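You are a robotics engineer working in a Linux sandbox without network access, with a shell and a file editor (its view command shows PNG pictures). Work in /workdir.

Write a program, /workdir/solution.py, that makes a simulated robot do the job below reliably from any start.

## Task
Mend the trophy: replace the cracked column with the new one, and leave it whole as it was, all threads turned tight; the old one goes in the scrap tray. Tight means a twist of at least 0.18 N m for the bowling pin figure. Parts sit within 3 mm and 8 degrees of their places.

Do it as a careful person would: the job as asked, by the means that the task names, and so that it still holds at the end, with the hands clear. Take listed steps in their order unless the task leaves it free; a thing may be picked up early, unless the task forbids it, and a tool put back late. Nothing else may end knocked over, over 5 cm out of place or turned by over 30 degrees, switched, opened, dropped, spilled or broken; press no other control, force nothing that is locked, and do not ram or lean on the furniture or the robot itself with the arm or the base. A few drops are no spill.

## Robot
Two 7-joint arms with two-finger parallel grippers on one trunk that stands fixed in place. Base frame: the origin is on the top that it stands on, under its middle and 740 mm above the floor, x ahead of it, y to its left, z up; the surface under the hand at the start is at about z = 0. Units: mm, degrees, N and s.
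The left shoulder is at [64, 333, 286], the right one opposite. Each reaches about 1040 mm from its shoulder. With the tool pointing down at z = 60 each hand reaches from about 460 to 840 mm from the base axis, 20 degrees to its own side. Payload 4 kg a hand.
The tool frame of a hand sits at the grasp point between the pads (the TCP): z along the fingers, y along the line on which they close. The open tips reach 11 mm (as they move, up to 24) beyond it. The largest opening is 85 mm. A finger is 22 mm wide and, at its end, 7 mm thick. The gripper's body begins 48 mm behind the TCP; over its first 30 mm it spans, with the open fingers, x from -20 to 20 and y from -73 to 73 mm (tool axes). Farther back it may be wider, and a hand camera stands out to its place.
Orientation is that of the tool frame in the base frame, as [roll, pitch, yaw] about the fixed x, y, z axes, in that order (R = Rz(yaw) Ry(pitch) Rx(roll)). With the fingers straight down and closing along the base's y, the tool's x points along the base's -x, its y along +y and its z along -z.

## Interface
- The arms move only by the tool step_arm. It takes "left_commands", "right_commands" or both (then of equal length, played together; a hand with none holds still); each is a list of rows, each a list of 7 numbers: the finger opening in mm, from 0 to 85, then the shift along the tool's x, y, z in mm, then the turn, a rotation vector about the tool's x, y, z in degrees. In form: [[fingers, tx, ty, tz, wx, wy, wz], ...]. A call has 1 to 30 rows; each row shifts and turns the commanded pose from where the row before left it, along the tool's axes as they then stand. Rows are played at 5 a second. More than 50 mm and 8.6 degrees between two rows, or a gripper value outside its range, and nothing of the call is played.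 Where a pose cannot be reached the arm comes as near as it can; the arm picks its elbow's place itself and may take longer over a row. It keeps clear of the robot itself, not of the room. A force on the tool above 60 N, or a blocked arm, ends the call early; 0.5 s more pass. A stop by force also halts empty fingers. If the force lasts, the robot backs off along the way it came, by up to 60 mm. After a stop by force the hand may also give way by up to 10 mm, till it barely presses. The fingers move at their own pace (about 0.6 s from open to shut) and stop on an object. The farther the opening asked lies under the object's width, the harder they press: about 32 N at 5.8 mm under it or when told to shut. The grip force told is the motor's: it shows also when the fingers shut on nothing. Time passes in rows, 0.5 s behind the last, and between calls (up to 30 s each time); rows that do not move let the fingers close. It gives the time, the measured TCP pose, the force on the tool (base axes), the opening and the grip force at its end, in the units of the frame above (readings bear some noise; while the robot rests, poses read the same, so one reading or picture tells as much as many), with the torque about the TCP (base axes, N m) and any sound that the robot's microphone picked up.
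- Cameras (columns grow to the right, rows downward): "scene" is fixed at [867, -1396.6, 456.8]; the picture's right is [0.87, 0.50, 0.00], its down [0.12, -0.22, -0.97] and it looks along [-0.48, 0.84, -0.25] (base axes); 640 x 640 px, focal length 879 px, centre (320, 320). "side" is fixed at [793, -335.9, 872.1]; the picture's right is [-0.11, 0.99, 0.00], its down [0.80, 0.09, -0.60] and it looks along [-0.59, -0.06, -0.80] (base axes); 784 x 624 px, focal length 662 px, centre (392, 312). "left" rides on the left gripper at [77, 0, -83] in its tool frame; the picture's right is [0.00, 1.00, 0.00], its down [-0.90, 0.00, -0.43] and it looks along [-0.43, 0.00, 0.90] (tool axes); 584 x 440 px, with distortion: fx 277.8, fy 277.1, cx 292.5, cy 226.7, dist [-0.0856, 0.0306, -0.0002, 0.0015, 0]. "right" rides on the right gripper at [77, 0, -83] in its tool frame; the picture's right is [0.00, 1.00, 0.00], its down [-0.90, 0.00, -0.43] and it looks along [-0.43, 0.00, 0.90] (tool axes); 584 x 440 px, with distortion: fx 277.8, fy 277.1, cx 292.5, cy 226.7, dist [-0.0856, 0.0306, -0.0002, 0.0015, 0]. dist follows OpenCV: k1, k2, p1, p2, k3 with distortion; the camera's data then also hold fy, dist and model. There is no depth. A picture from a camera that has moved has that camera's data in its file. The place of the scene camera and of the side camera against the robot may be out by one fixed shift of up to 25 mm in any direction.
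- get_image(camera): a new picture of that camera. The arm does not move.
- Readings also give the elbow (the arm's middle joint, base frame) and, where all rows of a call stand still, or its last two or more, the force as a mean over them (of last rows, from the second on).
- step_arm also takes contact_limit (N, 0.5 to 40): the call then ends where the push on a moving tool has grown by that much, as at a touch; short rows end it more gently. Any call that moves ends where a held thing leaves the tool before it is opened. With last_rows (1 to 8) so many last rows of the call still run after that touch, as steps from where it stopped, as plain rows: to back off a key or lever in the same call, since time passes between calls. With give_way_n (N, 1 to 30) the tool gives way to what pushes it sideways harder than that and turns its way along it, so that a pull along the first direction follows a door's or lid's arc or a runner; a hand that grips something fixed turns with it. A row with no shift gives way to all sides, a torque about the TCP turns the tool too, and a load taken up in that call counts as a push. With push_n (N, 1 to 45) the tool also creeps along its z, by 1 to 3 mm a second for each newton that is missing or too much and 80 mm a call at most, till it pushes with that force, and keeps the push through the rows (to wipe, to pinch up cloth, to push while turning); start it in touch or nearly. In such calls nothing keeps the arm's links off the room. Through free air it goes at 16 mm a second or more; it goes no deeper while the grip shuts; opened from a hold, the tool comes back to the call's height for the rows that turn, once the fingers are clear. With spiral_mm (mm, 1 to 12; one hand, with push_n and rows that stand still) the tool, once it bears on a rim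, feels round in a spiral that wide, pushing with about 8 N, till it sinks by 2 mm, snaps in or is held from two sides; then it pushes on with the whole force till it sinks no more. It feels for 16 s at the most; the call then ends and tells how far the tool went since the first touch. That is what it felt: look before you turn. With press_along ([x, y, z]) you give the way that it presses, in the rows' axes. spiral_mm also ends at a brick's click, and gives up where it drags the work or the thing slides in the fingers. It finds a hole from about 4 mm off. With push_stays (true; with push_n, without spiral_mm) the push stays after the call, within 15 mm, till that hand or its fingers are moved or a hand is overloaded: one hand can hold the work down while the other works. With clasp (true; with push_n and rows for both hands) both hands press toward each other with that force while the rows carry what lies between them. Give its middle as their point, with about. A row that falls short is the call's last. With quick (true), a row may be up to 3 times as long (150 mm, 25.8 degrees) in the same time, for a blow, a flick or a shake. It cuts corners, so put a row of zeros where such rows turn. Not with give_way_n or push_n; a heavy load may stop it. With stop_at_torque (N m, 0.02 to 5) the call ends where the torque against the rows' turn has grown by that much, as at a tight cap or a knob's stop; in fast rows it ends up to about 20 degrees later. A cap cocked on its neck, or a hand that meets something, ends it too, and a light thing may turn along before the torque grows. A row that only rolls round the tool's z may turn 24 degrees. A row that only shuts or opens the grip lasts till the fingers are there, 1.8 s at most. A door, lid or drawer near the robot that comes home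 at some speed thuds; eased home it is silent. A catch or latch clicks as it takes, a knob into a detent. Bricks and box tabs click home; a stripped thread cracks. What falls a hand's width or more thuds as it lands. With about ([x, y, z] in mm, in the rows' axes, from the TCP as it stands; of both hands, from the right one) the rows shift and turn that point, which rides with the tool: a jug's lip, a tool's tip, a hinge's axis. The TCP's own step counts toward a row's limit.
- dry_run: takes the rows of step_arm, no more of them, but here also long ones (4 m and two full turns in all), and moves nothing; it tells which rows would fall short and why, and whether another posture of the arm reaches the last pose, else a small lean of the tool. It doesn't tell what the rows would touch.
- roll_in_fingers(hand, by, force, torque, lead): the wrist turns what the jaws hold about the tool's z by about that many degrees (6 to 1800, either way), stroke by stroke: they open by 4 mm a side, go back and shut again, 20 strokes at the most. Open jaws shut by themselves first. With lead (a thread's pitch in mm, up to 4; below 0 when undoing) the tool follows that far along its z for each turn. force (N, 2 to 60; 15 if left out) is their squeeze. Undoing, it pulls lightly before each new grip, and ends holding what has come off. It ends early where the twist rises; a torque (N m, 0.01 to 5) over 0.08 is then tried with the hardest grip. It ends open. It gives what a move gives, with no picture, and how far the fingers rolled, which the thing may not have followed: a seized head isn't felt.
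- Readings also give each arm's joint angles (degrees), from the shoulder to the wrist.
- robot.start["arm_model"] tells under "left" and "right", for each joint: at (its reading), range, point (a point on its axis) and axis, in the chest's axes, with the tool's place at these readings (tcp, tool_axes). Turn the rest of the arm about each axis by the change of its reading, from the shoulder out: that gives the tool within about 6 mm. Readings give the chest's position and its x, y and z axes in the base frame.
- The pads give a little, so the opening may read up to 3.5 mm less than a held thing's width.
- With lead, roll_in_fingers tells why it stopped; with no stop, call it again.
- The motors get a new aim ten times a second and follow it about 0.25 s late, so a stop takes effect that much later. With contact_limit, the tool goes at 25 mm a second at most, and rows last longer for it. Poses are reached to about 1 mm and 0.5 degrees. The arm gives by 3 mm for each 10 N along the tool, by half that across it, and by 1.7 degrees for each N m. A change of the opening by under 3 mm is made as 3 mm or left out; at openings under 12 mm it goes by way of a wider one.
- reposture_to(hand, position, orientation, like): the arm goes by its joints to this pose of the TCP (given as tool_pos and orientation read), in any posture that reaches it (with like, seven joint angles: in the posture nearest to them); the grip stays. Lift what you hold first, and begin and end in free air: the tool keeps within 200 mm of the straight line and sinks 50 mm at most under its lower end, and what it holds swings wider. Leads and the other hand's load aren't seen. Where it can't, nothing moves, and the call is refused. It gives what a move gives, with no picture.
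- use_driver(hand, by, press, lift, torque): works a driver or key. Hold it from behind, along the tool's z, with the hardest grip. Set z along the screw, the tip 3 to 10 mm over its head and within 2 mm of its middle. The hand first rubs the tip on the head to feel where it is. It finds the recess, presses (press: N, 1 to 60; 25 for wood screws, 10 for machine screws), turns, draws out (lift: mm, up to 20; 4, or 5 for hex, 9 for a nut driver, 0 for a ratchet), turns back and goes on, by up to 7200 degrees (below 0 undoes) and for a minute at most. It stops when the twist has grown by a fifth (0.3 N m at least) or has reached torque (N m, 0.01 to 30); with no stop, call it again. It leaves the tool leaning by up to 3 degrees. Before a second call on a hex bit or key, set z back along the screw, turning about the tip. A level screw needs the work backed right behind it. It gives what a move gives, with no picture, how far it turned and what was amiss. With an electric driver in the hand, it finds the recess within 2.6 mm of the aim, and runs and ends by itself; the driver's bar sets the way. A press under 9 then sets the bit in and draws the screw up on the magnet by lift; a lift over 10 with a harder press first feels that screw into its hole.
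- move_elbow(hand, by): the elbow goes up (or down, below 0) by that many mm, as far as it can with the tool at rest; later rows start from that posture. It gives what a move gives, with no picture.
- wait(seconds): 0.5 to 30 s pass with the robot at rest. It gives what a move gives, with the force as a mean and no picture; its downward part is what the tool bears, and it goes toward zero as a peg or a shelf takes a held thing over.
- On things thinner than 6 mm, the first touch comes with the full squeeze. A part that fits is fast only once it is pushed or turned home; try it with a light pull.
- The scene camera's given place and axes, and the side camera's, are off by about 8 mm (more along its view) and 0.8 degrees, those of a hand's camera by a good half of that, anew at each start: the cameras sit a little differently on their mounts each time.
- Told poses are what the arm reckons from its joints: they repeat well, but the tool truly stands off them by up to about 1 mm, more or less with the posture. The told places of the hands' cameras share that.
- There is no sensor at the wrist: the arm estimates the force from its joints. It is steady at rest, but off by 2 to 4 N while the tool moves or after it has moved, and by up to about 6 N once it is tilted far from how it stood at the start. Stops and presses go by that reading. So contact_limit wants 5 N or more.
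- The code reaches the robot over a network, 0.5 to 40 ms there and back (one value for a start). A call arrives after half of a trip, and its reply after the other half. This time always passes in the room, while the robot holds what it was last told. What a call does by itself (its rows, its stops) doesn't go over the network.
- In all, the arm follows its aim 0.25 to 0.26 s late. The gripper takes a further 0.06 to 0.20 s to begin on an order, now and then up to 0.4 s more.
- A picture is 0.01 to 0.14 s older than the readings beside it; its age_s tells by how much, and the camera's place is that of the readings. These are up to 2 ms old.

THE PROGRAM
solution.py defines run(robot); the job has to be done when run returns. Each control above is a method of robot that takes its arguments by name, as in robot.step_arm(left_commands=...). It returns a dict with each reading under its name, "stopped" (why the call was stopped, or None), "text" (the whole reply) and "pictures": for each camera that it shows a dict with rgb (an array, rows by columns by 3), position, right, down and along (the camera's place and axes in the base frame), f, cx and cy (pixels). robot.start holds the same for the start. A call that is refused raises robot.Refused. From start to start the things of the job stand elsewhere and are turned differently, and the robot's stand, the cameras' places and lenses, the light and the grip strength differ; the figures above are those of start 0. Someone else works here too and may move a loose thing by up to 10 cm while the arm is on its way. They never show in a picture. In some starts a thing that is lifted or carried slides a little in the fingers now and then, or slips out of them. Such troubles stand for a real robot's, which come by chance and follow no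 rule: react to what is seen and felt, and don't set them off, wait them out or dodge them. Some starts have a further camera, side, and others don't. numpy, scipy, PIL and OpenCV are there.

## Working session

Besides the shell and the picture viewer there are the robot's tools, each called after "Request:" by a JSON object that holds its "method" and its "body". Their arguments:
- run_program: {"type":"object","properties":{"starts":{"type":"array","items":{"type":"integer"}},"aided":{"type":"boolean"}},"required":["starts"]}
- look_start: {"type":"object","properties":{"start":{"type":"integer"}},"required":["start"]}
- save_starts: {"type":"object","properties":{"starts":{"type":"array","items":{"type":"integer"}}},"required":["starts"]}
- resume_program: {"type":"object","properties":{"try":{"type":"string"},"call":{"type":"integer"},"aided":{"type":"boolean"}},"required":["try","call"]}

Start 0 reads:
clock: 0.0
left_tool_pos: [369.6, -68.1, 386.6]
left_orientation: [180.0, 0.0, 180.0]
left_wrist_force: [0.1, 0.0, 0.1]
left_moment: [0.0, 0.02, 0.0]
left_finger_gap: 85.2
left_grip_force: 0.0
left_joint angles: [50.4, 27.3, -3.1, 56.2, 1.4, 96.6, 127.1]
left_elbow: [187.0, 185.0, 660.1]
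right_tool_pos: [394.2, -487.6, 374.5]
right_orientation: [-180.0, 0.0, -179.9]
right_wrist_force: [-0.1, 0.0, 0.1]
right_moment: [0.0, -0.01, 0.0]
right_finger_gap: 85.2
right_grip_force: 0.1
right_joint angles: [5.2, 7.9, 36.4, 86.9, -4.7, 86.8, -148.7]
right_elbow: [122.0, -331.0, 701.9]
chest position: [0.1, -0.0, 285.9]
chest axes: [[1.0, 0.0004, 0.0], [-0.0004, 1.0, 0.0], [0.0, 0.0, 1.0]]
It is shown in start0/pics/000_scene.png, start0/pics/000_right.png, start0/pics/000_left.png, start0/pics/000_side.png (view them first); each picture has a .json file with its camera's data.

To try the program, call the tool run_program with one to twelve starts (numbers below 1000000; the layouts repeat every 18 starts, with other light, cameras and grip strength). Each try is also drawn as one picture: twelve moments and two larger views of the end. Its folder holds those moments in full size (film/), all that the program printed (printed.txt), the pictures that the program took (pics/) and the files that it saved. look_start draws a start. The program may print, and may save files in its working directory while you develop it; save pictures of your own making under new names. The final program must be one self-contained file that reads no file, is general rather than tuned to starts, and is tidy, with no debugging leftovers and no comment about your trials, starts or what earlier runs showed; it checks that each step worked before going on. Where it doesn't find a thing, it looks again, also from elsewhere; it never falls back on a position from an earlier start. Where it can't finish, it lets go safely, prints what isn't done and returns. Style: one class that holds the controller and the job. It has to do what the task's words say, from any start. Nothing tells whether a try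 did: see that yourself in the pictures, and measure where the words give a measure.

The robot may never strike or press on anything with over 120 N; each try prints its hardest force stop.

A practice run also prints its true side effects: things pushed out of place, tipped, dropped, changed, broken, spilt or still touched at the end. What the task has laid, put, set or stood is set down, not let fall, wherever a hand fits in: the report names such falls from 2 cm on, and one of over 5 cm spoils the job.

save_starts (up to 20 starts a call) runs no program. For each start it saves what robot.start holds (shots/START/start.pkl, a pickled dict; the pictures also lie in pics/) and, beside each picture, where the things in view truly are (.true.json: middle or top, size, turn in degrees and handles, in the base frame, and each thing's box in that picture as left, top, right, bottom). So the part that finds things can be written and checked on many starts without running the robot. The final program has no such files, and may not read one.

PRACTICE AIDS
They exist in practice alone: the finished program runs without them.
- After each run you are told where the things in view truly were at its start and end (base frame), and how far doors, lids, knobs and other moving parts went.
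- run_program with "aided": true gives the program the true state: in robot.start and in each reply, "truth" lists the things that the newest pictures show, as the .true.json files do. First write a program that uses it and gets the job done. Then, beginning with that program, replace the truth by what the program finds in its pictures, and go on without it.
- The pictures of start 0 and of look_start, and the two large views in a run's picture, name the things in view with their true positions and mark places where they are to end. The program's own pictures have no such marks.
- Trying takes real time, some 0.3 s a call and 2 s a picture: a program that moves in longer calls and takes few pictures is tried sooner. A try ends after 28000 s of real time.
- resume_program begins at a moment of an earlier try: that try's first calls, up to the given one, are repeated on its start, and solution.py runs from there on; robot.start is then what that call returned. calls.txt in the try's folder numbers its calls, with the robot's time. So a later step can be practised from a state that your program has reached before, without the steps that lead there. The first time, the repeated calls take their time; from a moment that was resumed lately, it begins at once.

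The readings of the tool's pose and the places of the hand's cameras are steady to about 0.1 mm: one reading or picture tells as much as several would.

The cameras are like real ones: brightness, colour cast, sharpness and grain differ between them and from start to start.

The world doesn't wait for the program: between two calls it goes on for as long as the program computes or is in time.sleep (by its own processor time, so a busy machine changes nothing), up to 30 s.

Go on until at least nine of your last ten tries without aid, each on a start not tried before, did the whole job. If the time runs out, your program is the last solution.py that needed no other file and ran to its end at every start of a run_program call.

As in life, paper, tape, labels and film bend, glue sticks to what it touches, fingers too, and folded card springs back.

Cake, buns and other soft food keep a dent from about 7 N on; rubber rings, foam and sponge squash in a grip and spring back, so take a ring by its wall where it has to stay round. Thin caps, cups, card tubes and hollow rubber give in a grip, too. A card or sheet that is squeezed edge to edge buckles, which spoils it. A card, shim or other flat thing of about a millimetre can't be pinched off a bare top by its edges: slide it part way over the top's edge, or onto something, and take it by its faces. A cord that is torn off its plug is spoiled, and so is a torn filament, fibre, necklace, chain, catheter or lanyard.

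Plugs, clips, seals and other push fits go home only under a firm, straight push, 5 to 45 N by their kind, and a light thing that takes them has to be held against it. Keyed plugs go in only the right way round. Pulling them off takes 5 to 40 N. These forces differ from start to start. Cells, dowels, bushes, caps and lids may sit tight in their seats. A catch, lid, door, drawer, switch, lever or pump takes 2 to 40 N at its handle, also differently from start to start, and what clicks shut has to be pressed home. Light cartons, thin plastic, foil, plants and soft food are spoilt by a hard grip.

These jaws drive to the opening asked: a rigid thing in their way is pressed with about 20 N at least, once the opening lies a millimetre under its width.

```bash
cd /workdir; ls -laR . | head -50; cat start0/pics/*.json; nproc; free -g; python3 -c "import sys,cv2,scipy,numpy;print(sys.version,cv2.__version__,scipy.__version__,numpy.__version__)"; pip list 2>/dev/null
```

```text
.:
total 16
drwxr-xr-x  4 agent agent 4096 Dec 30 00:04 .
drwxr-xr-x 22 root  root  4096 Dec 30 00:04 ..
drwxr-xr-x  2 agent agent 4096 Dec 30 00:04 pics
drwxr-xr-x  3 agent agent 4096 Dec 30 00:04 start0

./pics:
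total 8
drwxr-xr-x 2 agent agent 4096 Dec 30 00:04 .
drwxr-xr-x 4 agent agent 4096 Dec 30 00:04 ..

./start0:
total 12
drwxr-xr-x 3 agent agent 4096 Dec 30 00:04 .
drwxr-xr-x 4 agent agent 4096 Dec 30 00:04 ..
drwxr-xr-x 2 agent agent 4096 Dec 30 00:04 pics

./start0/pics:
total 1900
drwxr-xr-x 2 agent agent   4096 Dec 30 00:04 .
drwxr-xr-x 3 agent agent   4096 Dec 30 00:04 ..
-rw-r--r-- 1 agent agent    273 Jan  1  1970 000_left.json
-rw-r--r-- 1 agent agent 344587 Jan  1  1970 000_left.png
-rw-r--r-- 1 agent agent    270 Jan  1  1970 000_right.json
-rw-r--r-- 1 agent agent 396056 Jan  1  1970 000_right.png
-rw-r--r-- 1 agent agent    195 Jan  1  1970 000_scene.json
-rw-r--r-- 1 agent agent 532011 Jan  1  1970 000_scene.png
-rw-r--r-- 1 agent agent    196 Jan  1  1970 000_side.json
-rw-r--r-- 1 agent agent 639624 Jan  1  1970 000_side.png
{"position": [292.7, -68.2, 469.9], "right": [-0.0001, 1.0, -0.0002], "down": [0.9026, 0.0001, 0.4306], "along": [0.4306, -0.0001, -0.9026], "f": 277.8, "cx": 292.5, "cy": 226.7, "fy": 277.1, "dist": [-0.0856, 0.0306, -0.0002, 0.0015, 0], "model": "radial", "age_s": 0.042}{"position": [316.9, -487.8, 456.4], "right": [-0.0031, 1.0, 0.0001], "down": [0.9024, 0.0027, 0.431], "along": [0.431, 0.0014, -0.9024], "f": 277.8, "cx": 292.5, "cy": 226.7, "fy": 277.1, "dist": [-0.0856, 0.0306, -0.0002, 0.0015, 0], "model": "radial", "age_s": 0.044}{"position": [867.0, -1396.6, 456.8], "right": [0.8687, 0.4954, 0.0], "down": [0.1242, -0.2179, -0.968], "along": [-0.4796, 0.8409, -0.2508], "f": 879.2, "cx": 320.0, "cy": 320.0, "age_s": 0.103}{"position": [793.0, -335.9, 872.1], "right": [-0.1063, 0.9943, 0.0], "down": [0.7969, 0.0852, -0.5981], "along": [-0.5947, -0.0636, -0.8014], "f": 661.7, "cx": 392.0, "cy": 312.0, "age_s": 0.104}2
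               total        used        free      shared  buff/cache   available
Mem:               3           0           3           0           0           3
Swap:              0           0           0
3.13.15 (main, Aug  5 2026, 12:25:43) [GCC 15.3.0] 4.12.0 1.16.1 2.3.5
```

View /workdir/start0/pics/000_scene.png

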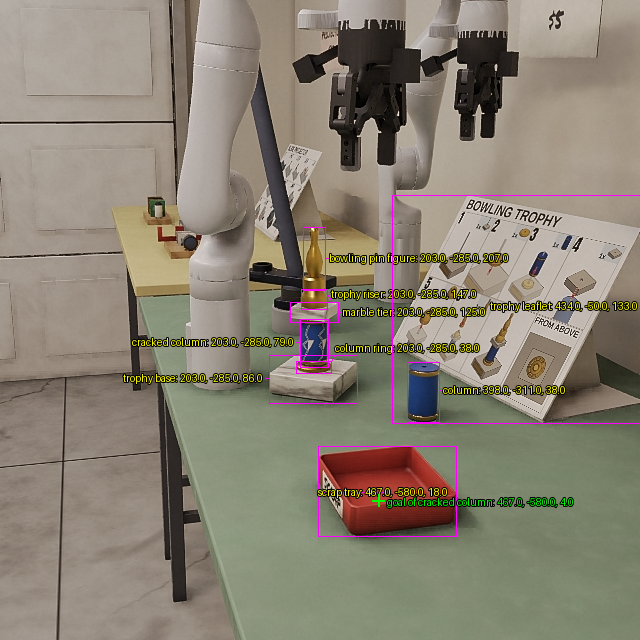

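View /workdir/start0/pics/000_right.png

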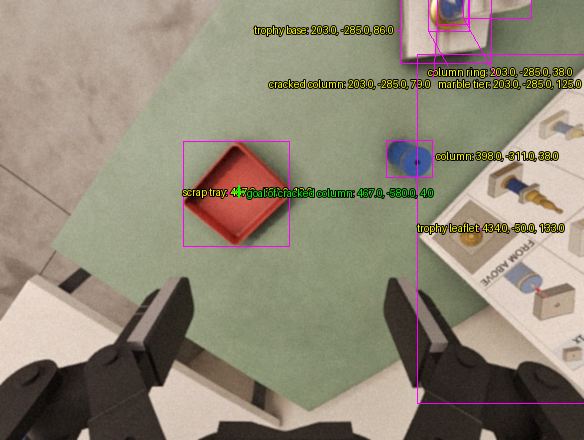

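View /workdir/start0/pics/000_left.png

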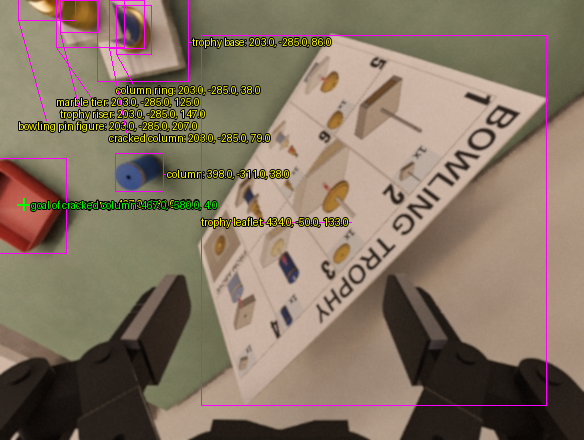

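View /workdir/start0/pics/000_side.png

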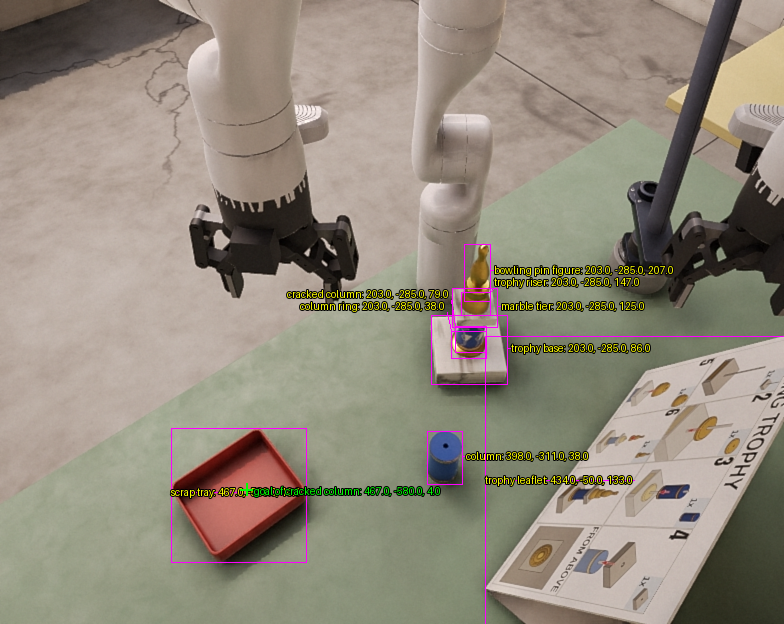

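Request:
{"method": "save_starts", "body": {"starts": [0,1,2,3,4,5,6,7,8,9,10,11,12,13,14,15,16,17]}}

```text
shots/0: start.pkl, pics/000_scene.true.json, pics/000_right.true.json, pics/000_left.true.json, pics/000_side.true.json
shots/1: start.pkl, pics/000_scene.true.json, pics/000_right.true.json, pics/000_left.true.json, pics/000_side.true.json
shots/2: start.pkl, pics/000_scene.true.json, pics/000_right.true.json, pics/000_left.true.json, pics/000_side.true.json
shots/3: start.pkl, pics/000_scene.true.json, pics/000_right.true.json, pics/000_left.true.json, pics/000_side.true.json
shots/4: start.pkl, pics/000_scene.true.json, pics/000_right.true.json, pics/000_left.true.json, pics/000_side.true.json
shots/5: start.pkl, pics/000_scene.true.json, pics/000_right.true.json, pics/000_left.true.json, pics/000_side.true.json
shots/6: start.pkl, pics/000_scene.true.json, pics/000_right.true.json, pics/000_left.true.json, pics/000_side.true.json
shots/7: start.pkl, pics/000_scene.true.json, pics/000_right.true.json, pics/000_left.true.json, pics/000_side.true.json
shots/8: start.pkl, pics/000_scene.true.json, pics/000_right.true.json, pics/000_left.true.json, pics/000_side.true.json
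shots/9: start.pkl, pics/000_scene.true.json, pics/000_right.true.json, pics/000_left.true.json, pics/000_side.true.json
shots/10: start.pkl, pics/000_scene.true.json, pics/000_right.true.json, pics/000_left.true.json, pics/000_side.true.json
shots/11: start.pkl, pics/000_scene.true.json, pics/000_right.true.json, pics/000_left.true.json, pics/000_side.true.json
shots/12: start.pkl, pics/000_scene.true.json, pics/000_right.true.json, pics/000_left.true.json, pics/000_side.true.json
shots/13: start.pkl, pics/000_scene.true.json, pics/000_right.true.json, pics/000_left.true.json, pics/000_side.true.json
shots/14: start.pkl, pics/000_scene.true.json, pics/000_right.true.json, pics/000_left.true.json, pics/000_side.true.json
shots/15: start.pkl, pics/000_scene.true.json, pics/000_right.true.json, pics/000_left.true.json, pics/000_side.true.json
shots/16: start.pkl, pics/000_scene.true.json, pics/000_right.true.json, pics/000_left.true.json, pics/000_side.true.json
shots/17: start.pkl, pics/000_scene.true.json, pics/000_right.true.json, pics/000_left.true.json, pics/000_side.true.json
```

```bash
cd /workdir; ls -R shots/0; cat shots/0/pics/000_scene.true.json; echo; python3 -c "
import pickle
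d=pickle.load(open('shots/0/start.pkl','rb'))
for k,v in d.items():
    if k=='pictures':
        for c,p in v.items(): print(c,{a:(b if a!='rgb' else b.shape) for a,b in p.items()})
    else: print(k,repr(v))
"
```

```text
shots/0:
pics
start.pkl

shots/0/pics:
000_left.json
000_left.png
000_left.true.json
000_right.json
000_right.png
000_right.true.json
000_scene.json
000_scene.png
000_scene.true.json
000_side.json
000_side.png
000_side.true.json
{"time_s": 0.0, "things": [{"name": "trophy base", "centre": [203.0, -285.0, 86.0], "size": [105.0, 105.0, 172.0], "yaw": -81.0, "tilt": 0, "foot_top_z": [0.0, 173.0], "box": [269, 355, 357, 403]}, {"name": "column ring", "centre": [203.0, -285.0, 38.0], "size": [54.0, 54.0, 8.0], "yaw": -81.0, "tilt": 0, "foot_top_z": [34.0, 42.0], "box": [296, 361, 331, 373]}, {"name": "column", "centre": [398.0, -311.0, 38.0], "size": [42.0, 42.0, 75.0], "yaw": -107.0, "tilt": 0, "foot_top_z": [0.0, 75.0], "box": [407, 362, 439, 422]}, {"name": "marble tier", "centre": [203.0, -285.0, 125.0], "size": [56.0, 56.0, 16.0], "yaw": -81.0, "tilt": 0, "foot_top_z": [117.0, 133.0], "box": [290, 302, 338, 322]}, {"name": "trophy riser", "centre": [203.0, -285.0, 147.0], "size": [40.0, 40.0, 28.0], "yaw": -81.0, "tilt": 0, "foot_top_z": [133.0, 161.0], "box": [301, 289, 327, 309]}, {"name": "bowling pin figure", "centre": [203.0, -285.0, 207.0], "size": [34.0, 34.0, 92.0], "yaw": -81.0, "tilt": 0, "foot_top_z": [161.0, 253.0], "box": [303, 227, 325, 290]}, {"name": "cracked column", "centre": [203.0, -285.0, 79.0], "size": [42.0, 42.0, 75.0], "yaw": -81.0, "tilt": 0, "foot_top_z": [42.0, 117.0], "box": [300, 319, 328, 367]}, {"name": "scrap tray", "top": [467.0, -580.0, 4.0], "size": [128.0, 108.0], "yaw": -45.0}, {"name": "trophy leaflet", "centre":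 [434.0, -50.0, 133.0], "size": [420.0, 193.0, 265.0], "yaw": -35.0, "tilt": 0, "foot_top_z": [0.0, 265.0], "box": [392, 195, 640, 423]}, {"name": "scrap tray", "centre": [467.0, -580.0, 18.0], "size": [140.0, 120.0, 35.0], "yaw": -45.0, "tilt": 0, "foot_top_z": [0.0, 35.0], "box": [318, 446, 456, 536]}]}
stopped None
text 'clock: 0.0\nleft_tool_pos: [369.6, -68.1, 386.6]\nleft_orientation: [180.0, 0.0, 180.0]\nleft_wrist_force: [0.1, 0.0, 0.1]\nleft_moment: [0.0, 0.02, 0.0]\nleft_finger_gap: 85.2\nleft_grip_force: 0.0\nleft_joint angles: [50.4, 27.3, -3.1, 56.2, 1.4, 96.6, 127.1]\nleft_elbow: [187.0, 185.0, 660.1]\nright_tool_pos: [394.2, -487.6, 374.5]\nright_orientation: [-180.0, 0.0, -179.9]\nright_wrist_force: [-0.1, 0.0, 0.1]\nright_moment: [0.0, -0.01, 0.0]\nright_finger_gap: 85.2\nright_grip_force: 0.1\nright_joint angles: [5.2, 7.9, 36.4, 86.9, -4.7, 86.8, -148.7]\nright_elbow: [122.0, -331.0, 701.9]\nchest position: [0.1, -0.0, 285.9]\nchest axes: [[1.0, 0.0004, 0.0], [-0.0004, 1.0, 0.0], [0.0, 0.0, 1.0]]'
clock 0.0
left_tool_pos [369.6, -68.1, 386.6]
left_orientation [180.0, 0.0, 180.0]
left_wrist_force [0.1, 0.0, 0.1]
left_moment [0.0, 0.02, 0.0]
left_finger_gap 85.2
left_grip_force 0.0
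left_joint angles [50.4, 27.3, -3.1, 56.2, 1.4, 96.6, 127.1]
left_elbow [187.0, 185.0, 660.1]
right_tool_pos [394.2, -487.6, 374.5]
right_orientation [-180.0, 0.0, -179.9]
right_wrist_force [-0.1, 0.0, 0.1]
right_moment [0.0, -0.01, 0.0]
right_finger_gap 85.2
right_grip_force 0.1
right_joint angles [5.2, 7.9, 36.4, 86.9, -4.7, 86.8, -148.7]
right_elbow [122.0, -331.0, 701.9]
chest position [0.1, -0.0, 285.9]
chest axes [[1.0, 0.0004, 0.0], [-0.0004, 1.0, 0.0], [0.0, 0.0, 1.0]]
scene {'position': array([  867. , -1396.6,   456.8]), 'right': array([0.8687, 0.4954, 0.    ]), 'down': array([ 0.1242, -0.2179, -0.968 ]), 'along': array([-0.4796,  0.8409, -0.2508]), 'f': 879.2, 'cx': 320.0, 'cy': 320.0, 'age_s': 0.103, 'rgb': (640, 640, 3)}
right {'position': array([ 316.9, -487.8,  456.4]), 'right': array([-3.1e-03,  1.0e+00,  1.0e-04]), 'down': array([0.9024, 0.0027, 0.431 ]), 'along': array([ 0.431 ,  0.0014, -0.9024]), 'f': 277.8, 'cx': 292.5, 'cy': 226.7, 'fy': 277.1, 'dist': array([-0.0856,  0.0306, -0.0002,  0.0015,  0.    ]), 'model': 'radial', 'age_s': 0.044, 'rgb': (440, 584, 3)}
left {'position': array([292.7, -68.2, 469.9]), 'right': array([-1.e-04,  1.e+00, -2.e-04]), 'down': array([9.026e-01, 1.000e-04, 4.306e-01]), 'along': array([ 4.306e-01, -1.000e-04, -9.026e-01]), 'f': 277.8, 'cx': 292.5, 'cy': 226.7, 'fy': 277.1, 'dist': array([-0.0856,  0.0306, -0.0002,  0.0015,  0.    ]), 'model': 'radial', 'age_s': 0.042, 'rgb': (440, 584, 3)}
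side {'position': array([ 793. , -335.9,  872.1]), 'right': array([-0.1063,  0.9943,  0.    ]), 'down': array([ 0.7969,  0.0852, -0.5981]), 'along': array([-0.5947, -0.0636, -0.8014]), 'f': 661.7, 'cx': 392.0, 'cy': 312.0, 'age_s': 0.104, 'rgb': (624, 784, 3)}
arm_model {'left': {'at': [50.39, 27.25, -3.06, 56.19, 1.38, 96.59, 127.1], 'range': [[-175.0, 175.0], [-126.0, 126.0], [-175.0, 175.0], [2.0, 145.0], [-175.0, 175.0], [-117.0, 117.0], [-175.0, 175.0]], 'point': [[60.0, 330.0, -128.3], [64.1, 333.4, 0.0], [130.5, 263.3, 187.1], [186.8, 185.2, 374.2], [306.5, 16.1, 398.3], [369.7, -68.0, 410.5], [369.5, -68.1, 243.0]], 'axis': [[0.0, 0.0, -1.0], [0.7704, 0.6376, 0.0], [0.292, -0.3528, 0.889], [0.7996, 0.6001, -0.0245], [0.5985, -0.7929, 0.1147], [0.7982, 0.6024, -0.0006], [-0.0005, -0.0004, -1.0]], 'slides': [False, False, False, False, False, False, False], 'tcp': [369.4, -68.2, 101.0], 'tool_axes': [[-1.0, 0.0009, 0.0005], [0.0009, 1.0, -0.0004], [-0.0005, -0.0004, -1.0]]}, 'right': {'at': [5.23, 7.88, 36.4, 86.86, -4.67, 86.79, -148.73], 'range': [[-175.0, 175.0], [-126.0, 126.0], [-175.0, 175.0], [2.0, 145.0], [-175.0, 175.0], [-117.0, 117.0], [-175.0, 175.0]], 'point': [[60.0, -330.0, -128.3], [60.5, -335.4, 0.0], [89.8, -339.1, 208.4], [121.8, -331.0, 416.3], [303.1, -433.3, 404.1], [393.7, -487.9, 398.2], [393.8, -487.7, 230.8]], 'axis': [[0.0, 0.0, 1.0], [-0.0911, 0.9958, 0.0], [-0.1365, -0.0125, -0.9906], [0.512, 0.8551, -0.0813], [-0.8543, 0.5168, 0.0559], [0.5176, 0.8556, 0.0], [0.0, 0.0, 1.0]], 'slides': [False, False, False, False, False, False, False], 'tcp': [393.8, -487.7, 88.7], 'tool_axes': [[-1.0, -0.0016, 0.0], [-0.0016, 1.0, 0.0], [0.0, 0.0, -1.0]]}}
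```

```bash
cd /workdir; cat > summ.py <<'E'
import pickle,json,glob,sys,os
import numpy as np
for s in map(int,sys.argv[1:]):
    d=pickle.load(open(f'shots/{s}/start.pkl','rb'))
    th={}
    for f in glob.glob(f'shots/{s}/pics/*.true.json'):
        for t in json.load(open(f))['things']:
            if 'centre' in t: th[t['name']]=t
    print('=====',s,list(d['pictures']), 'L',d['left_tool_pos'],d['left_orientation'],'R',d['right_tool_pos'],d['right_orientation'], d['chest position'])
    for c,p in d['pictures'].items():
        print('   cam',c,p['position'],p['along'],p['f'],p['rgb'].shape)
    for n,t in th.items(): print('  ',n,t['centre'],t['size'],t['yaw'],t['foot_top_z'])
E
python3 summ.py $(seq 0 17)
```

```text
===== 0 ['scene', 'right', 'left', 'side'] L [369.6, -68.1, 386.6] [180.0, 0.0, 180.0] R [394.2, -487.6, 374.5] [-180.0, 0.0, -179.9] [0.1, -0.0, 285.9]
   cam scene [  867.  -1396.6   456.8] [-0.4796  0.8409 -0.2508] 879.2 (640, 640, 3)
   cam right [ 316.9 -487.8  456.4] [ 0.431   0.0014 -0.9024] 277.8 (440, 584, 3)
   cam left [292.7 -68.2 469.9] [ 4.306e-01 -1.000e-04 -9.026e-01] 277.8 (440, 584, 3)
   cam side [ 793.  -335.9  872.1] [-0.5947 -0.0636 -0.8014] 661.7 (624, 784, 3)
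   trophy base [203.0, -285.0, 86.0] [105.0, 105.0, 172.0] -81.0 [0.0, 173.0]
   column ring [203.0, -285.0, 38.0] [54.0, 54.0, 8.0] -81.0 [34.0, 42.0]
   column [398.0, -311.0, 38.0] [42.0, 42.0, 75.0] -107.0 [0.0, 75.0]
   marble tier [203.0, -285.0, 125.0] [56.0, 56.0, 16.0] -81.0 [117.0, 133.0]
   trophy riser [203.0, -285.0, 147.0] [40.0, 40.0, 28.0] -81.0 [133.0, 161.0]
   bowling pin figure [203.0, -285.0, 207.0] [34.0, 34.0, 92.0] -81.0 [161.0, 253.0]
   cracked column [203.0, -285.0, 79.0] [42.0, 42.0, 75.0] -81.0 [42.0, 117.0]
   trophy leaflet [434.0, -50.0, 133.0] [420.0, 193.0, 265.0] -35.0 [0.0, 265.0]
   scrap tray [467.0, -580.0, 18.0] [140.0, 120.0, 35.0] -45.0 [0.0, 35.0]
===== 1 ['scene', 'right', 'left', 'side'] L [459.5, -15.3, 393.6] [-179.9, 0.0, -180.0] R [380.8, -483.3, 317.0] [-180.0, -0.1, -180.0] [0.1, -0.0, 285.8]
   cam scene [  498.9 -1113.8   380.6] [-0.296   0.9182 -0.2631] 819.2 (640, 640, 3)
   cam right [ 304.4 -483.2  399.2] [ 4.292e-01 -5.000e-04 -9.032e-01] 277.8 (440, 584, 3)
   cam left [382.4 -15.  476.8] [ 0.4304 -0.0017 -0.9027] 277.8 (440, 584, 3)
   cam side [ 871.3 -401.4  812.4] [-0.675   0.1076 -0.7299] 651.5 (624, 784, 3)
   trophy base [199.0, -241.0, 86.0] [105.0, 105.0, 172.0] -59.0 [0.0, 173.0]
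   column ring [199.0, -241.0, 38.0] [54.0, 54.0, 8.0] -59.0 [34.0, 42.0]
   column [293.0, -404.0, 38.0] [42.0, 42.0, 75.0] 107.0 [0.0, 75.0]
   marble tier [199.0, -241.0, 125.0] [56.0, 56.0, 16.0] -59.0 [117.0, 133.0]
   trophy riser [199.0, -241.0, 147.0] [40.0, 40.0, 28.0] -59.0 [133.0, 161.0]
   bowling pin figure [199.0, -241.0, 207.0] [34.0, 34.0, 92.0] -59.0 [161.0, 253.0]
   cracked column [199.0, -241.0, 79.0] [42.0, 42.0, 75.0] -59.0 [42.0, 117.0]
   scrap tray [396.0, -509.0, 18.0] [140.0, 120.0, 35.0] -45.0 [0.0, 35.0]
   trophy leaflet [430.0, -141.0, 133.0] [420.0, 193.0, 265.0] -37.0 [0.0, 265.0]
===== 2 ['scene', 'right', 'left', 'side'] L [543.5, 0.0, 285.1] [180.0, 0.0, 180.0] R [397.7, -484.7, 313.7] [180.0, 0.0, -179.9] [0.0, -0.1, 285.8]
   cam scene [  355.7 -1409.5   528.5] [-0.1036  0.942  -0.3193] 879.2 (640, 640, 3)
   cam right [ 320.7 -484.6  395.4] [ 4.304e-01  4.000e-04 -9.026e-01] 277.8 (440, 584, 3)
   cam left [466.7  -0.6 368.4] [ 0.4312  0.     -0.9023] 277.8 (440, 584, 3)
   cam side [  531.4 -2061.3  1252.2] [-0.1483  0.8287 -0.5397] 857.2 (624, 784, 3)
   trophy base [269.0, -378.0, 86.0] [105.0, 105.0, 172.0] -69.0 [0.0, 173.0]
   column ring [269.0, -378.0, 38.0] [54.0, 54.0, 8.0] -69.0 [34.0, 42.0]
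   column [192.0, -273.0, 38.0] [42.0, 42.0, 75.0] 84.0 [0.0, 75.0]
   marble tier [269.0, -378.0, 125.0] [56.0, 56.0, 16.0] -69.0 [117.0, 133.0]
   trophy riser [269.0, -378.0, 147.0] [40.0, 40.0, 28.0] -69.0 [133.0, 161.0]
   bowling pin figure [269.0, -378.0, 207.0] [34.0, 34.0, 92.0] -69.0 [161.0, 253.0]
   cracked column [269.0, -378.0, 79.0] [42.0, 42.0, 75.0] -69.0 [42.0, 117.0]
   scrap tray [415.0, -508.0, 18.0] [140.0, 120.0, 35.0] -44.0 [0.0, 35.0]
   trophy leaflet [357.0, -131.0, 133.0] [420.0, 193.0, 265.0] -53.0 [0.0, 265.0]
===== 3 ['scene', 'right', 'left', 'side'] L [538.3, -76.9, 305.4] [179.9, 0.1, 180.0] R [417.8, -467.2, 408.3] [-180.0, 0.1, -179.9] [0.2, 0.0, 285.9]
   cam scene [  580.7 -1039.3   516.8] [-0.4187  0.8009 -0.428 ] 748.8 (640, 640, 3)
   cam right [ 340.6 -467.6  490.4] [ 0.4313 -0.0013 -0.9022] 277.8 (440, 584, 3)
   cam left [461.6 -77.  388.7] [ 4.312e-01 -6.000e-04 -9.022e-01] 277.8 (440, 584, 3)
   cam side [-679.7 -397.9  885.5] [ 0.8178  0.0223 -0.5751] 857.2 (624, 784, 3)
   trophy base [163.0, -233.0, 86.0] [105.0, 105.0, 172.0] -70.0 [0.0, 173.0]
   column ring [163.0, -233.0, 38.0] [54.0, 54.0, 8.0] -70.0 [34.0, 42.0]
   column [253.0, -390.0, 38.0] [42.0, 42.0, 75.0] -173.0 [0.0, 75.0]
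   marble tier [163.0, -233.0, 125.0] [56.0, 56.0, 16.0] -70.0 [117.0, 133.0]
   trophy riser [163.0, -233.0, 147.0] [40.0, 40.0, 28.0] -70.0 [133.0, 161.0]
   bowling pin figure [163.0, -233.0, 207.0] [34.0, 34.0, 92.0] -70.0 [161.0, 253.0]
   cracked column [163.0, -233.0, 79.0] [42.0, 42.0, 75.0] -70.0 [42.0, 117.0]
   trophy leaflet [345.0, -13.0, 133.0] [420.0, 193.0, 265.0] -28.0 [0.0, 265.0]
   scrap tray [396.0, -509.0, 18.0] [140.0, 120.0, 35.0] -45.0 [0.0, 35.0]
===== 4 ['scene', 'right', 'left', 'side'] L [369.2, -72.2, 364.1] [180.0, 0.0, -180.0] R [389.5, -555.9, 351.9] [-180.0, 0.0, -180.0] [-0.0, 0.1, 285.9]
   cam scene [604.7 856.6 593.7] [-0.3448 -0.8571 -0.3826] 879.2 (640, 640, 3)
   cam right [ 312.3 -555.9  433.9] [ 0.4293 -0.0013 -0.9031] 277.8 (440, 584, 3)
   cam left [292.5 -72.4 447.6] [ 0.4291 -0.0016 -0.9032] 277.8 (440, 584, 3)
   cam side [ 790.6 -568.7  670.2] [-0.6902  0.4528 -0.5645] 745.6 (624, 784, 3)
   trophy base [198.0, -332.0, 86.0] [105.0, 105.0, 172.0] 102.0 [0.0, 173.0]
   column ring [198.0, -332.0, 38.0] [54.0, 54.0, 8.0] 102.0 [34.0, 42.0]
   column [28.0, -108.0, 38.0] [42.0, 42.0, 75.0] 168.0 [0.0, 75.0]
   marble tier [198.0, -332.0, 125.0] [56.0, 56.0, 16.0] 102.0 [117.0, 133.0]
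   trophy riser [198.0, -332.0, 147.0] [40.0, 40.0, 28.0] 102.0 [133.0, 161.0]
   bowling pin figure [198.0, -332.0, 207.0] [34.0, 34.0, 92.0] 102.0 [161.0, 253.0]
   cracked column [198.0, -332.0, 79.0] [42.0, 42.0, 75.0] 102.0 [42.0, 117.0]
===== 5 ['scene', 'right', 'left', 'side'] L [538.7, -76.0, 284.8] [-179.9, 0.1, -179.9] R [422.9, -463.3, 350.4] [-179.9, 0.1, -179.9] [0.2, 0.1, 286.0]
   cam scene [  394.5 -1149.8   445.5] [-0.1359  0.925  -0.3548] 750.6 (640, 640, 3)
   cam right [ 345.9 -463.9  432.4] [ 4.322e-01  1.000e-04 -9.018e-01] 277.8 (440, 584, 3)
   cam left [461.7 -75.5 368.2] [ 0.4312 -0.0012 -0.9022] 277.8 (440, 584, 3)
   cam side [1082.7 -713.5 1067.1] [-0.6168  0.2709 -0.739 ] 857.2 (624, 784, 3)
   trophy base [184.0, -232.0, 86.0] [105.0, 105.0, 172.0] -2.0 [0.0, 173.0]
   column ring [184.0, -232.0, 38.0] [54.0, 54.0, 8.0] -2.0 [34.0, 42.0]
   column [378.0, -344.0, 38.0] [42.0, 42.0, 75.0] -81.0 [0.0, 75.0]
   marble tier [184.0, -232.0, 125.0] [56.0, 56.0, 16.0] -2.0 [117.0, 133.0]
   trophy riser [184.0, -232.0, 147.0] [40.0, 40.0, 28.0] -2.0 [133.0, 161.0]
   bowling pin figure [184.0, -232.0, 207.0] [34.0, 34.0, 92.0] -2.0 [161.0, 253.0]
   cracked column [184.0, -232.0, 79.0] [42.0, 42.0, 75.0] -2.0 [42.0, 117.0]
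   trophy leaflet [382.0, -126.0, 133.0] [420.0, 193.0, 265.0] -43.0 [0.0, 265.0]
   scrap tray [467.0, -580.0, 18.0] [140.0, 120.0, 35.0] -45.0 [0.0, 35.0]
===== 6 ['scene', 'right', 'left', 'side'] L [453.2, 80.7, 325.3] [-179.9, 0.1, -180.0] R [376.2, -265.1, 334.3] [179.7, 0.1, 179.6] [-0.0, 0.1, 285.8]
   cam scene [911.  856.8 545.1] [-0.6016 -0.7402 -0.3004] 879.2 (640, 640, 3)
   cam right [ 299.4 -265.1  416.1] [ 0.4308  0.0024 -0.9024] 277.8 (440, 584, 3)
   cam left [376.5  81.1 408.5] [ 4.315e-01 -1.000e-04 -9.021e-01] 277.8 (440, 584, 3)
   cam side [1365.6 1246.7 1377.7] [-0.5519 -0.6082 -0.5706] 857.2 (624, 784, 3)
   trophy base [194.0, -59.0, 86.0] [105.0, 105.0, 172.0] 175.0 [0.0, 173.0]
   column ring [194.0, -59.0, 38.0] [54.0, 54.0, 8.0] 175.0 [34.0, 42.0]
   column [155.0, -179.0, 38.0] [42.0, 42.0, 75.0] 67.0 [0.0, 75.0]
   marble tier [194.0, -59.0, 125.0] [56.0, 56.0, 16.0] 175.0 [117.0, 133.0]
   trophy riser [194.0, -59.0, 147.0] [40.0, 40.0, 28.0] 175.0 [133.0, 161.0]
   bowling pin figure [194.0, -59.0, 207.0] [34.0, 34.0, 92.0] 175.0 [161.0, 253.0]
   cracked column [194.0, -59.0, 79.0] [42.0, 42.0, 75.0] 175.0 [42.0, 117.0]
===== 7 ['scene', 'right', 'left', 'side'] L [392.6, 503.0, 387.2] [180.0, 0.1, 179.9] R [376.2, 8.1, 285.2] [179.9, 0.1, 179.9] [0.1, -0.2, 285.8]
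   cam scene [-920.7 -502.8  577.5] [ 0.8363  0.4523 -0.3099] 879.2 (640, 640, 3)
   cam right [300.2   8.7 365.1] [ 4.321e-01  8.000e-04 -9.019e-01] 277.8 (440, 584, 3)
   cam left [315.4 503.  470.3] [ 0.4319 -0.     -0.902 ] 277.8 (440, 584, 3)
   cam side [-878.9 -926.3 1037.4] [ 0.5879  0.637  -0.4986] 857.2 (624, 784, 3)
   trophy base [179.0, 210.0, 86.0] [105.0, 105.0, 172.0] -148.0 [0.0, 173.0]
   column ring [179.0, 210.0, 38.0] [54.0, 54.0, 8.0] -148.0 [34.0, 42.0]
   column [29.0, 96.0, 38.0] [42.0, 42.0, 75.0] -3.0 [0.0, 75.0]
   marble tier [179.0, 210.0, 125.0] [56.0, 56.0, 16.0] -148.0 [117.0, 133.0]
   trophy riser [179.0, 210.0, 147.0] [40.0, 40.0, 28.0] -148.0 [133.0, 161.0]
   bowling pin figure [179.0, 210.0, 207.0] [34.0, 34.0, 92.0] -148.0 [161.0, 253.0]
   cracked column [179.0, 210.0, 79.0] [42.0, 42.0, 75.0] -148.0 [42.0, 117.0]
   trophy leaflet [499.0, 185.0, 133.0] [420.0, 193.0, 265.0] -106.0 [0.0, 265.0]
   scrap tray [120.0, -190.0, 18.0] [140.0, 120.0, 35.0] -90.0 [0.0, 35.0]
===== 8 ['scene', 'right', 'left', 'side'] L [385.2, 459.1, 370.6] [180.0, 0.1, -180.0] R [375.2, 29.2, 285.0] [180.0, 0.0, 179.9] [-0.1, -0.1, 285.7]
   cam scene [ 481.2 -694.7  386.3] [-0.39    0.878  -0.2776] 794.1 (640, 640, 3)
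   cam right [298.   29.6 367.3] [ 0.4293 -0.0017 -0.9032] 277.8 (440, 584, 3)
   cam left [308.3 458.8 454. ] [ 0.4303 -0.0012 -0.9027] 277.8 (440, 584, 3)
   cam side [-392.2 -398.8  805.2] [ 0.483   0.5754 -0.66  ] 680.1 (624, 784, 3)
   trophy base [186.0, 169.0, 86.0] [105.0, 105.0, 172.0] -104.0 [0.0, 173.0]
   column ring [186.0, 169.0, 38.0] [54.0, 54.0, 8.0] -104.0 [34.0, 42.0]
   column [25.0, 163.0, 38.0] [42.0, 42.0, 75.0] -174.0 [0.0, 75.0]
   marble tier [186.0, 169.0, 125.0] [56.0, 56.0, 16.0] -104.0 [117.0, 133.0]
   trophy riser [186.0, 169.0, 147.0] [40.0, 40.0, 28.0] -104.0 [133.0, 161.0]
   bowling pin figure [186.0, 169.0, 207.0] [34.0, 34.0, 92.0] -104.0 [161.0, 253.0]
   cracked column [186.0, 169.0, 79.0] [42.0, 42.0, 75.0] -104.0 [42.0, 117.0]
   trophy leaflet [415.0, 282.0, 133.0] [420.0, 193.0, 265.0] -99.0 [0.0, 265.0]
===== 9 ['scene', 'right', 'left', 'side'] L [463.4, 550.4, 344.4] [-179.8, 0.0, -180.0] R [374.5, 30.0, 333.3] [180.0, -0.1, 179.9] [-0.0, 0.1, 285.6]
   cam scene [-538.9 -814.9  548.5] [ 0.548   0.7722 -0.3214] 879.2 (640, 640, 3)
   cam right [297.8  29.7 415.6] [ 0.4292 -0.0018 -0.9033] 277.8 (440, 584, 3)
   cam left [387.2 550.7 427.8] [ 0.431  -0.0033 -0.9023] 277.8 (440, 584, 3)
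   cam side [ -557.2 -1017.   1116.5] [ 0.4097  0.7151 -0.5663] 857.2 (624, 784, 3)
   trophy base [124.0, 194.0, 86.0] [105.0, 105.0, 172.0] -80.0 [0.0, 173.0]
   column ring [124.0, 194.0, 38.0] [54.0, 54.0, 8.0] -80.0 [34.0, 42.0]
   column [145.0, -6.0, 38.0] [42.0, 42.0, 75.0] 46.0 [0.0, 75.0]
   marble tier [124.0, 194.0, 125.0] [56.0, 56.0, 16.0] -80.0 [117.0, 133.0]
   trophy riser [124.0, 194.0, 147.0] [40.0, 40.0, 28.0] -80.0 [133.0, 161.0]
   bowling pin figure [124.0, 194.0, 207.0] [34.0, 34.0, 92.0] -80.0 [161.0, 253.0]
   cracked column [124.0, 194.0, 79.0] [42.0, 42.0, 75.0] -80.0 [42.0, 117.0]
   trophy leaflet [427.0, 268.0, 133.0] [420.0, 193.0, 265.0] -79.0 [0.0, 265.0]
   scrap tray [120.0, -140.0, 18.0] [140.0, 120.0, 35.0] -90.0 [0.0, 35.0]
===== 10 ['scene', 'right', 'left', 'side'] L [536.5, -84.8, 314.1] [-180.0, 0.0, 180.0] R [406.6, -426.4, 372.9] [180.0, 0.1, 179.9] [-0.1, -0.1, 285.9]
   cam scene [  525.  -1063.5   367.7] [-0.3599  0.8941 -0.2666] 775.7 (640, 640, 3)
   cam right [ 329.9 -425.9  455.1] [ 0.4315 -0.0017 -0.9022] 277.8 (440, 584, 3)
   cam left [459.6 -84.5 397.4] [ 4.297e-01 -3.000e-04 -9.030e-01] 277.8 (440, 584, 3)
   cam side [-282.5   23.7  583.1] [ 0.7329 -0.4437 -0.5157] 759.2 (624, 784, 3)
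   trophy base [235.0, -156.0, 86.0] [105.0, 105.0, 172.0] -87.0 [0.0, 173.0]
   column ring [235.0, -156.0, 38.0] [54.0, 54.0, 8.0] -87.0 [34.0, 42.0]
   column [295.0, -409.0, 38.0] [42.0, 42.0, 75.0] -94.0 [0.0, 75.0]
   marble tier [235.0, -156.0, 125.0] [56.0, 56.0, 16.0] -87.0 [117.0, 133.0]
   trophy riser [235.0, -156.0, 147.0] [40.0, 40.0, 28.0] -87.0 [133.0, 161.0]
   bowling pin figure [235.0, -156.0, 207.0] [34.0, 34.0, 92.0] -87.0 [161.0, 253.0]
   cracked column [235.0, -156.0, 79.0] [42.0, 42.0, 75.0] -87.0 [42.0, 117.0]
   trophy leaflet [451.0, -48.0, 133.0] [420.0, 193.0, 265.0] -48.0 [0.0, 265.0]
   scrap tray [396.0, -509.0, 18.0] [140.0, 120.0, 35.0] -45.0 [0.0, 35.0]
===== 11 ['scene', 'right', 'left', 'side'] L [456.4, -55.9, 369.6] [-180.0, 0.0, -180.0] R [406.9, -476.7, 344.2] [-179.9, 0.1, -179.8] [0.0, 0.1, 285.6]
   cam scene [ 556.9 -959.   329.2] [-0.5285  0.8195 -0.2217] 762.7 (640, 640, 3)
   cam right [ 329.8 -476.6  426. ] [ 4.322e-01 -2.000e-04 -9.018e-01] 277.8 (440, 584, 3)
   cam left [379.2 -56.3 453.2] [ 0.4312 -0.0015 -0.9022] 277.8 (440, 584, 3)
   cam side [-731.9 -173.1  919.2] [ 0.7833 -0.0693 -0.6178] 857.2 (624, 784, 3)
   trophy base [211.0, -182.0, 86.0] [105.0, 105.0, 172.0] -88.0 [0.0, 173.0]
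   column ring [211.0, -182.0, 38.0] [54.0, 54.0, 8.0] -88.0 [34.0, 42.0]
   column [2.0, -149.0, 38.0] [42.0, 42.0, 75.0] -93.0 [0.0, 75.0]
   marble tier [211.0, -182.0, 125.0] [56.0, 56.0, 16.0] -88.0 [117.0, 133.0]
   trophy riser [211.0, -182.0, 147.0] [40.0, 40.0, 28.0] -88.0 [133.0, 161.0]
   bowling pin figure [211.0, -182.0, 207.0] [34.0, 34.0, 92.0] -88.0 [161.0, 253.0]
   cracked column [211.0, -182.0, 79.0] [42.0, 42.0, 75.0] -88.0 [42.0, 117.0]
   scrap tray [325.0, -438.0, 18.0] [140.0, 120.0, 35.0] -45.0 [0.0, 35.0]
   trophy leaflet [258.0, 81.0, 133.0] [420.0, 193.0, 265.0] -41.0 [0.0, 265.0]
===== 12 ['scene', 'right', 'left', 'side'] L [458.9, -33.3, 382.7] [-179.9, 0.1, -179.9] R [411.6, -471.9, 410.9] [179.9, 0.1, -179.9] [0.0, 0.2, 285.8]
   cam scene [634.3 447.2 515.7] [-0.4693 -0.7806 -0.4128] 744.7 (640, 640, 3)
   cam right [ 334.5 -472.2  493.2] [ 0.4319  0.0013 -0.9019] 277.8 (440, 584, 3)
   cam left [382.1 -33.7 466.1] [ 0.4331 -0.0013 -0.9013] 277.8 (440, 584, 3)
   cam side [ 669.1 -841.5  381.5] [-0.5875  0.7777 -0.2235] 773.6 (624, 784, 3)
   trophy base [226.0, -362.0, 86.0] [105.0, 105.0, 172.0] 57.0 [0.0, 173.0]
   column ring [226.0, -362.0, 38.0] [54.0, 54.0, 8.0] 57.0 [34.0, 42.0]
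   column [128.0, -246.0, 38.0] [42.0, 42.0, 75.0] -18.0 [0.0, 75.0]
   marble tier [226.0, -362.0, 125.0] [56.0, 56.0, 16.0] 57.0 [117.0, 133.0]
   trophy riser [226.0, -362.0, 147.0] [40.0, 40.0, 28.0] 57.0 [133.0, 161.0]
   bowling pin figure [226.0, -362.0, 207.0] [34.0, 34.0, 92.0] 57.0 [161.0, 253.0]
   cracked column [226.0, -362.0, 79.0] [42.0, 42.0, 75.0] 57.0 [42.0, 117.0]
===== 13 ['scene', 'right', 'left', 'side'] L [421.6, 464.3, 335.0] [180.0, 0.0, -180.0] R [375.4, 25.6, 284.9] [-180.0, 0.0, -180.0] [0.1, -0.1, 285.9]
   cam scene [-404.9 -496.5  488.8] [ 0.5443  0.7671 -0.3396] 687.7 (640, 640, 3)
   cam right [298.7  25.9 367. ] [ 0.4313 -0.     -0.9022] 277.8 (440, 584, 3)
   cam left [344.3 464.2 418.2] [ 4.318e-01  6.000e-04 -9.020e-01] 277.8 (440, 584, 3)
   cam side [-491.8 -280.6 1192.5] [ 0.4771  0.3608 -0.8013] 857.2 (624, 784, 3)
   trophy base [205.0, 183.0, 86.0] [105.0, 105.0, 172.0] -99.0 [0.0, 173.0]
   column ring [205.0, 183.0, 38.0] [54.0, 54.0, 8.0] -99.0 [34.0, 42.0]
   column [-4.0, 135.0, 38.0] [42.0, 42.0, 75.0] -157.0 [0.0, 75.0]
   marble tier [205.0, 183.0, 125.0] [56.0, 56.0, 16.0] -99.0 [117.0, 133.0]
   trophy riser [205.0, 183.0, 147.0] [40.0, 40.0, 28.0] -99.0 [133.0, 161.0]
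   bowling pin figure [205.0, 183.0, 207.0] [34.0, 34.0, 92.0] -99.0 [161.0, 253.0]
   cracked column [205.0, 183.0, 79.0] [42.0, 42.0, 75.0] -99.0 [42.0, 117.0]
   trophy leaflet [449.0, 217.0, 133.0] [420.0, 193.0, 265.0] -109.0 [0.0, 265.0]
   scrap tray [159.0, -44.0, 18.0] [140.0, 120.0, 35.0] -59.0 [0.0, 35.0]
===== 14 ['scene', 'right', 'left', 'side'] L [371.1, -64.1, 414.9] [180.0, 0.1, -179.9] R [431.7, -646.1, 323.7] [-179.9, 0.1, 180.0] [0.0, -0.0, 285.8]
   cam scene [  138.2 -1226.1   458. ] [ 0.1545  0.9339 -0.3225] 866.0 (640, 640, 3)
   cam right [ 354.7 -646.1  405.6] [ 4.327e-01 -7.000e-04 -9.016e-01] 277.8 (440, 584, 3)
   cam left [294.7 -63.9 498. ] [ 4.327e-01  7.000e-04 -9.016e-01] 277.8 (440, 584, 3)
   cam side [   53.  -1454.8  1412.8] [ 0.1365  0.6388 -0.7571] 857.2 (624, 784, 3)
   trophy base [265.0, -462.0, 86.0] [105.0, 105.0, 172.0] -69.0 [0.0, 173.0]
   column ring [265.0, -462.0, 38.0] [54.0, 54.0, 8.0] -69.0 [34.0, 42.0]
   column [380.0, -361.0, 38.0] [42.0, 42.0, 75.0] 60.0 [0.0, 75.0]
   marble tier [265.0, -462.0, 125.0] [56.0, 56.0, 16.0] -69.0 [117.0, 133.0]
   trophy riser [265.0, -462.0, 147.0] [40.0, 40.0, 28.0] -69.0 [133.0, 161.0]
   bowling pin figure [265.0, -462.0, 207.0] [34.0, 34.0, 92.0] -69.0 [161.0, 253.0]
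   cracked column [265.0, -462.0, 79.0] [42.0, 42.0, 75.0] -69.0 [42.0, 117.0]
   scrap tray [467.0, -580.0, 18.0] [140.0, 120.0, 35.0] -45.0 [0.0, 35.0]
   trophy leaflet [453.0, -172.0, 133.0] [420.0, 193.0, 265.0] -59.0 [0.0, 265.0]
===== 15 ['scene', 'right', 'left', 'side'] L [458.2, -38.6, 377.2] [-179.9, 0.1, -180.0] R [478.9, -537.4, 327.2] [180.0, 0.0, 180.0] [0.2, 0.1, 285.8]
   cam scene [  266.6 -1148.8   410.7] [ 0.0316  0.9614 -0.2735] 869.4 (640, 640, 3)
   cam right [ 402.4 -537.8  409.2] [ 0.4311  0.0013 -0.9023] 277.8 (440, 584, 3)
   cam left [381.4 -38.1 460.4] [ 4.324e-01  7.000e-04 -9.017e-01] 277.8 (440, 584, 3)
   cam side [   42.6 -1194.2   983.1] [ 0.2303  0.7265 -0.6474] 857.2 (624, 784, 3)
   trophy base [287.0, -286.0, 86.0] [105.0, 105.0, 172.0] -83.0 [0.0, 173.0]
   column ring [287.0, -286.0, 38.0] [54.0, 54.0, 8.0] -83.0 [34.0, 42.0]
   column [346.0, -554.0, 38.0] [42.0, 42.0, 75.0] -150.0 [0.0, 75.0]
   marble tier [287.0, -286.0, 125.0] [56.0, 56.0, 16.0] -83.0 [117.0, 133.0]
   trophy riser [287.0, -286.0, 147.0] [40.0, 40.0, 28.0] -83.0 [133.0, 161.0]
   bowling pin figure [287.0, -286.0, 207.0] [34.0, 34.0, 92.0] -83.0 [161.0, 253.0]
   cracked column [287.0, -286.0, 79.0] [42.0, 42.0, 75.0] -83.0 [42.0, 117.0]
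   trophy leaflet [455.0, -89.0, 133.0] [420.0, 193.0, 265.0] -60.0 [0.0, 265.0]
   scrap tray [439.0, -407.0, 18.0] [140.0, 120.0, 35.0] -39.0 [0.0, 35.0]
===== 16 ['scene', 'right', 'left', 'side'] L [376.0, 502.0, 363.8] [-180.0, 0.0, -180.0] R [371.3, 63.2, 285.0] [-179.9, 0.0, 179.9] [0.1, -0.1, 285.7]
   cam scene [-376.2 -561.4  451.7] [ 0.5295  0.7744 -0.3464] 787.1 (640, 640, 3)
   cam right [294.6  63.  367.3] [ 0.4302 -0.0012 -0.9027] 277.8 (440, 584, 3)
   cam left [299.5 501.7 446.8] [ 0.4304  0.001  -0.9026] 277.8 (440, 584, 3)
   cam side [-252.8 -570.6 1157.1] [ 0.2986  0.5707 -0.765 ] 820.7 (624, 784, 3)
   trophy base [204.0, 207.0, 86.0] [105.0, 105.0, 172.0] -151.0 [0.0, 173.0]
   column ring [204.0, 207.0, 38.0] [54.0, 54.0, 8.0] -151.0 [34.0, 42.0]
   column [61.0, 119.0, 38.0] [42.0, 42.0, 75.0] -150.0 [0.0, 75.0]
   marble tier [204.0, 207.0, 125.0] [56.0, 56.0, 16.0] -151.0 [117.0, 133.0]
   trophy riser [204.0, 207.0, 147.0] [40.0, 40.0, 28.0] -151.0 [133.0, 161.0]
   bowling pin figure [204.0, 207.0, 207.0] [34.0, 34.0, 92.0] -151.0 [161.0, 253.0]
   cracked column [204.0, 207.0, 79.0] [42.0, 42.0, 75.0] -151.0 [42.0, 117.0]
   trophy leaflet [454.0, 209.0, 133.0] [420.0, 193.0, 265.0] -79.0 [0.0, 265.0]
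===== 17 ['scene', 'right', 'left', 'side'] L [417.9, 438.4, 376.0] [-180.0, -0.1, -179.9] R [375.9, 11.8, 285.9] [179.8, 0.0, 179.7] [0.2, 0.1, 285.9]
   cam scene [457.  905.1 369.6] [-0.2807 -0.9286 -0.2427] 827.8 (640, 640, 3)
   cam right [299.2  11.9 367.9] [ 4.312e-01 -4.000e-04 -9.023e-01] 277.8 (440, 584, 3)
   cam left [341.3 438.7 459.4] [ 0.4297  0.     -0.903 ] 277.8 (440, 584, 3)
   cam side [-238.9 -581.3 1126.5] [ 0.3245  0.5841 -0.744 ] 857.2 (624, 784, 3)
   trophy base [151.0, 142.0, 86.0] [105.0, 105.0, 172.0] -65.0 [0.0, 173.0]
   column ring [151.0, 142.0, 38.0] [54.0, 54.0, 8.0] -65.0 [34.0, 42.0]
   column [239.0, 3.0, 38.0] [42.0, 42.0, 75.0] -124.0 [0.0, 75.0]
   marble tier [151.0, 142.0, 125.0] [56.0, 56.0, 16.0] -65.0 [117.0, 133.0]
   trophy riser [151.0, 142.0, 147.0] [40.0, 40.0, 28.0] -65.0 [133.0, 161.0]
   bowling pin figure [151.0, 142.0, 207.0] [34.0, 34.0, 92.0] -65.0 [161.0, 253.0]
   cracked column [151.0, 142.0, 79.0] [42.0, 42.0, 75.0] -65.0 [42.0, 117.0]
   trophy leaflet [467.0, 252.0, 133.0] [420.0, 193.0, 265.0] -85.0 [0.0, 265.0]
   scrap tray [169.0, -138.0, 18.0] [140.0, 120.0, 35.0] -69.0 [0.0, 35.0]
```

```bash
cd /workdir; mkdir -p v; cat > mont.py <<'E'
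import cv2,sys,numpy as np
def mont(files,out,cols=3,w=None):
    ims=[cv2.imread(f) if isinstance(f,str) else f for f in files]
    ims=[i for i in ims if i is not None]
    if w: ims=[cv2.resize(i,(w,int(i.shape[0]*w/i.shape[1])),interpolation=cv2.INTER_AREA if w<i.shape[1] else cv2.INTER_CUBIC) for i in ims]
    H=max(i.shape[0] for i in ims);W=max(i.shape[1] for i in ims)
    rows=(len(ims)+cols-1)//cols
    M=np.zeros((rows*H,cols*W,3),np.uint8)
    for k,i in enumerate(ims):
        M[k//cols*H:k//cols*H+i.shape[0],k%cols*W:k%cols*W+i.shape[1]]=i
    cv2.imwrite(out,M)
if __name__=='__main__':
    mont(sys.argv[4:],sys.argv[1],int(sys.argv[2]),int(sys.argv[3]) or None)
E
python3 mont.py v/a.png 3 0 $(for i in 1 2 3 4 5 6 7 8 9; do echo shots/$i/pics/000_scene.png; done)
python3 mont.py v/b.png 3 0 $(for i in 10 11 12 13 14 15 16 17 0; do echo shots/$i/pics/000_scene.png; done)
```

```text
(no output)
```

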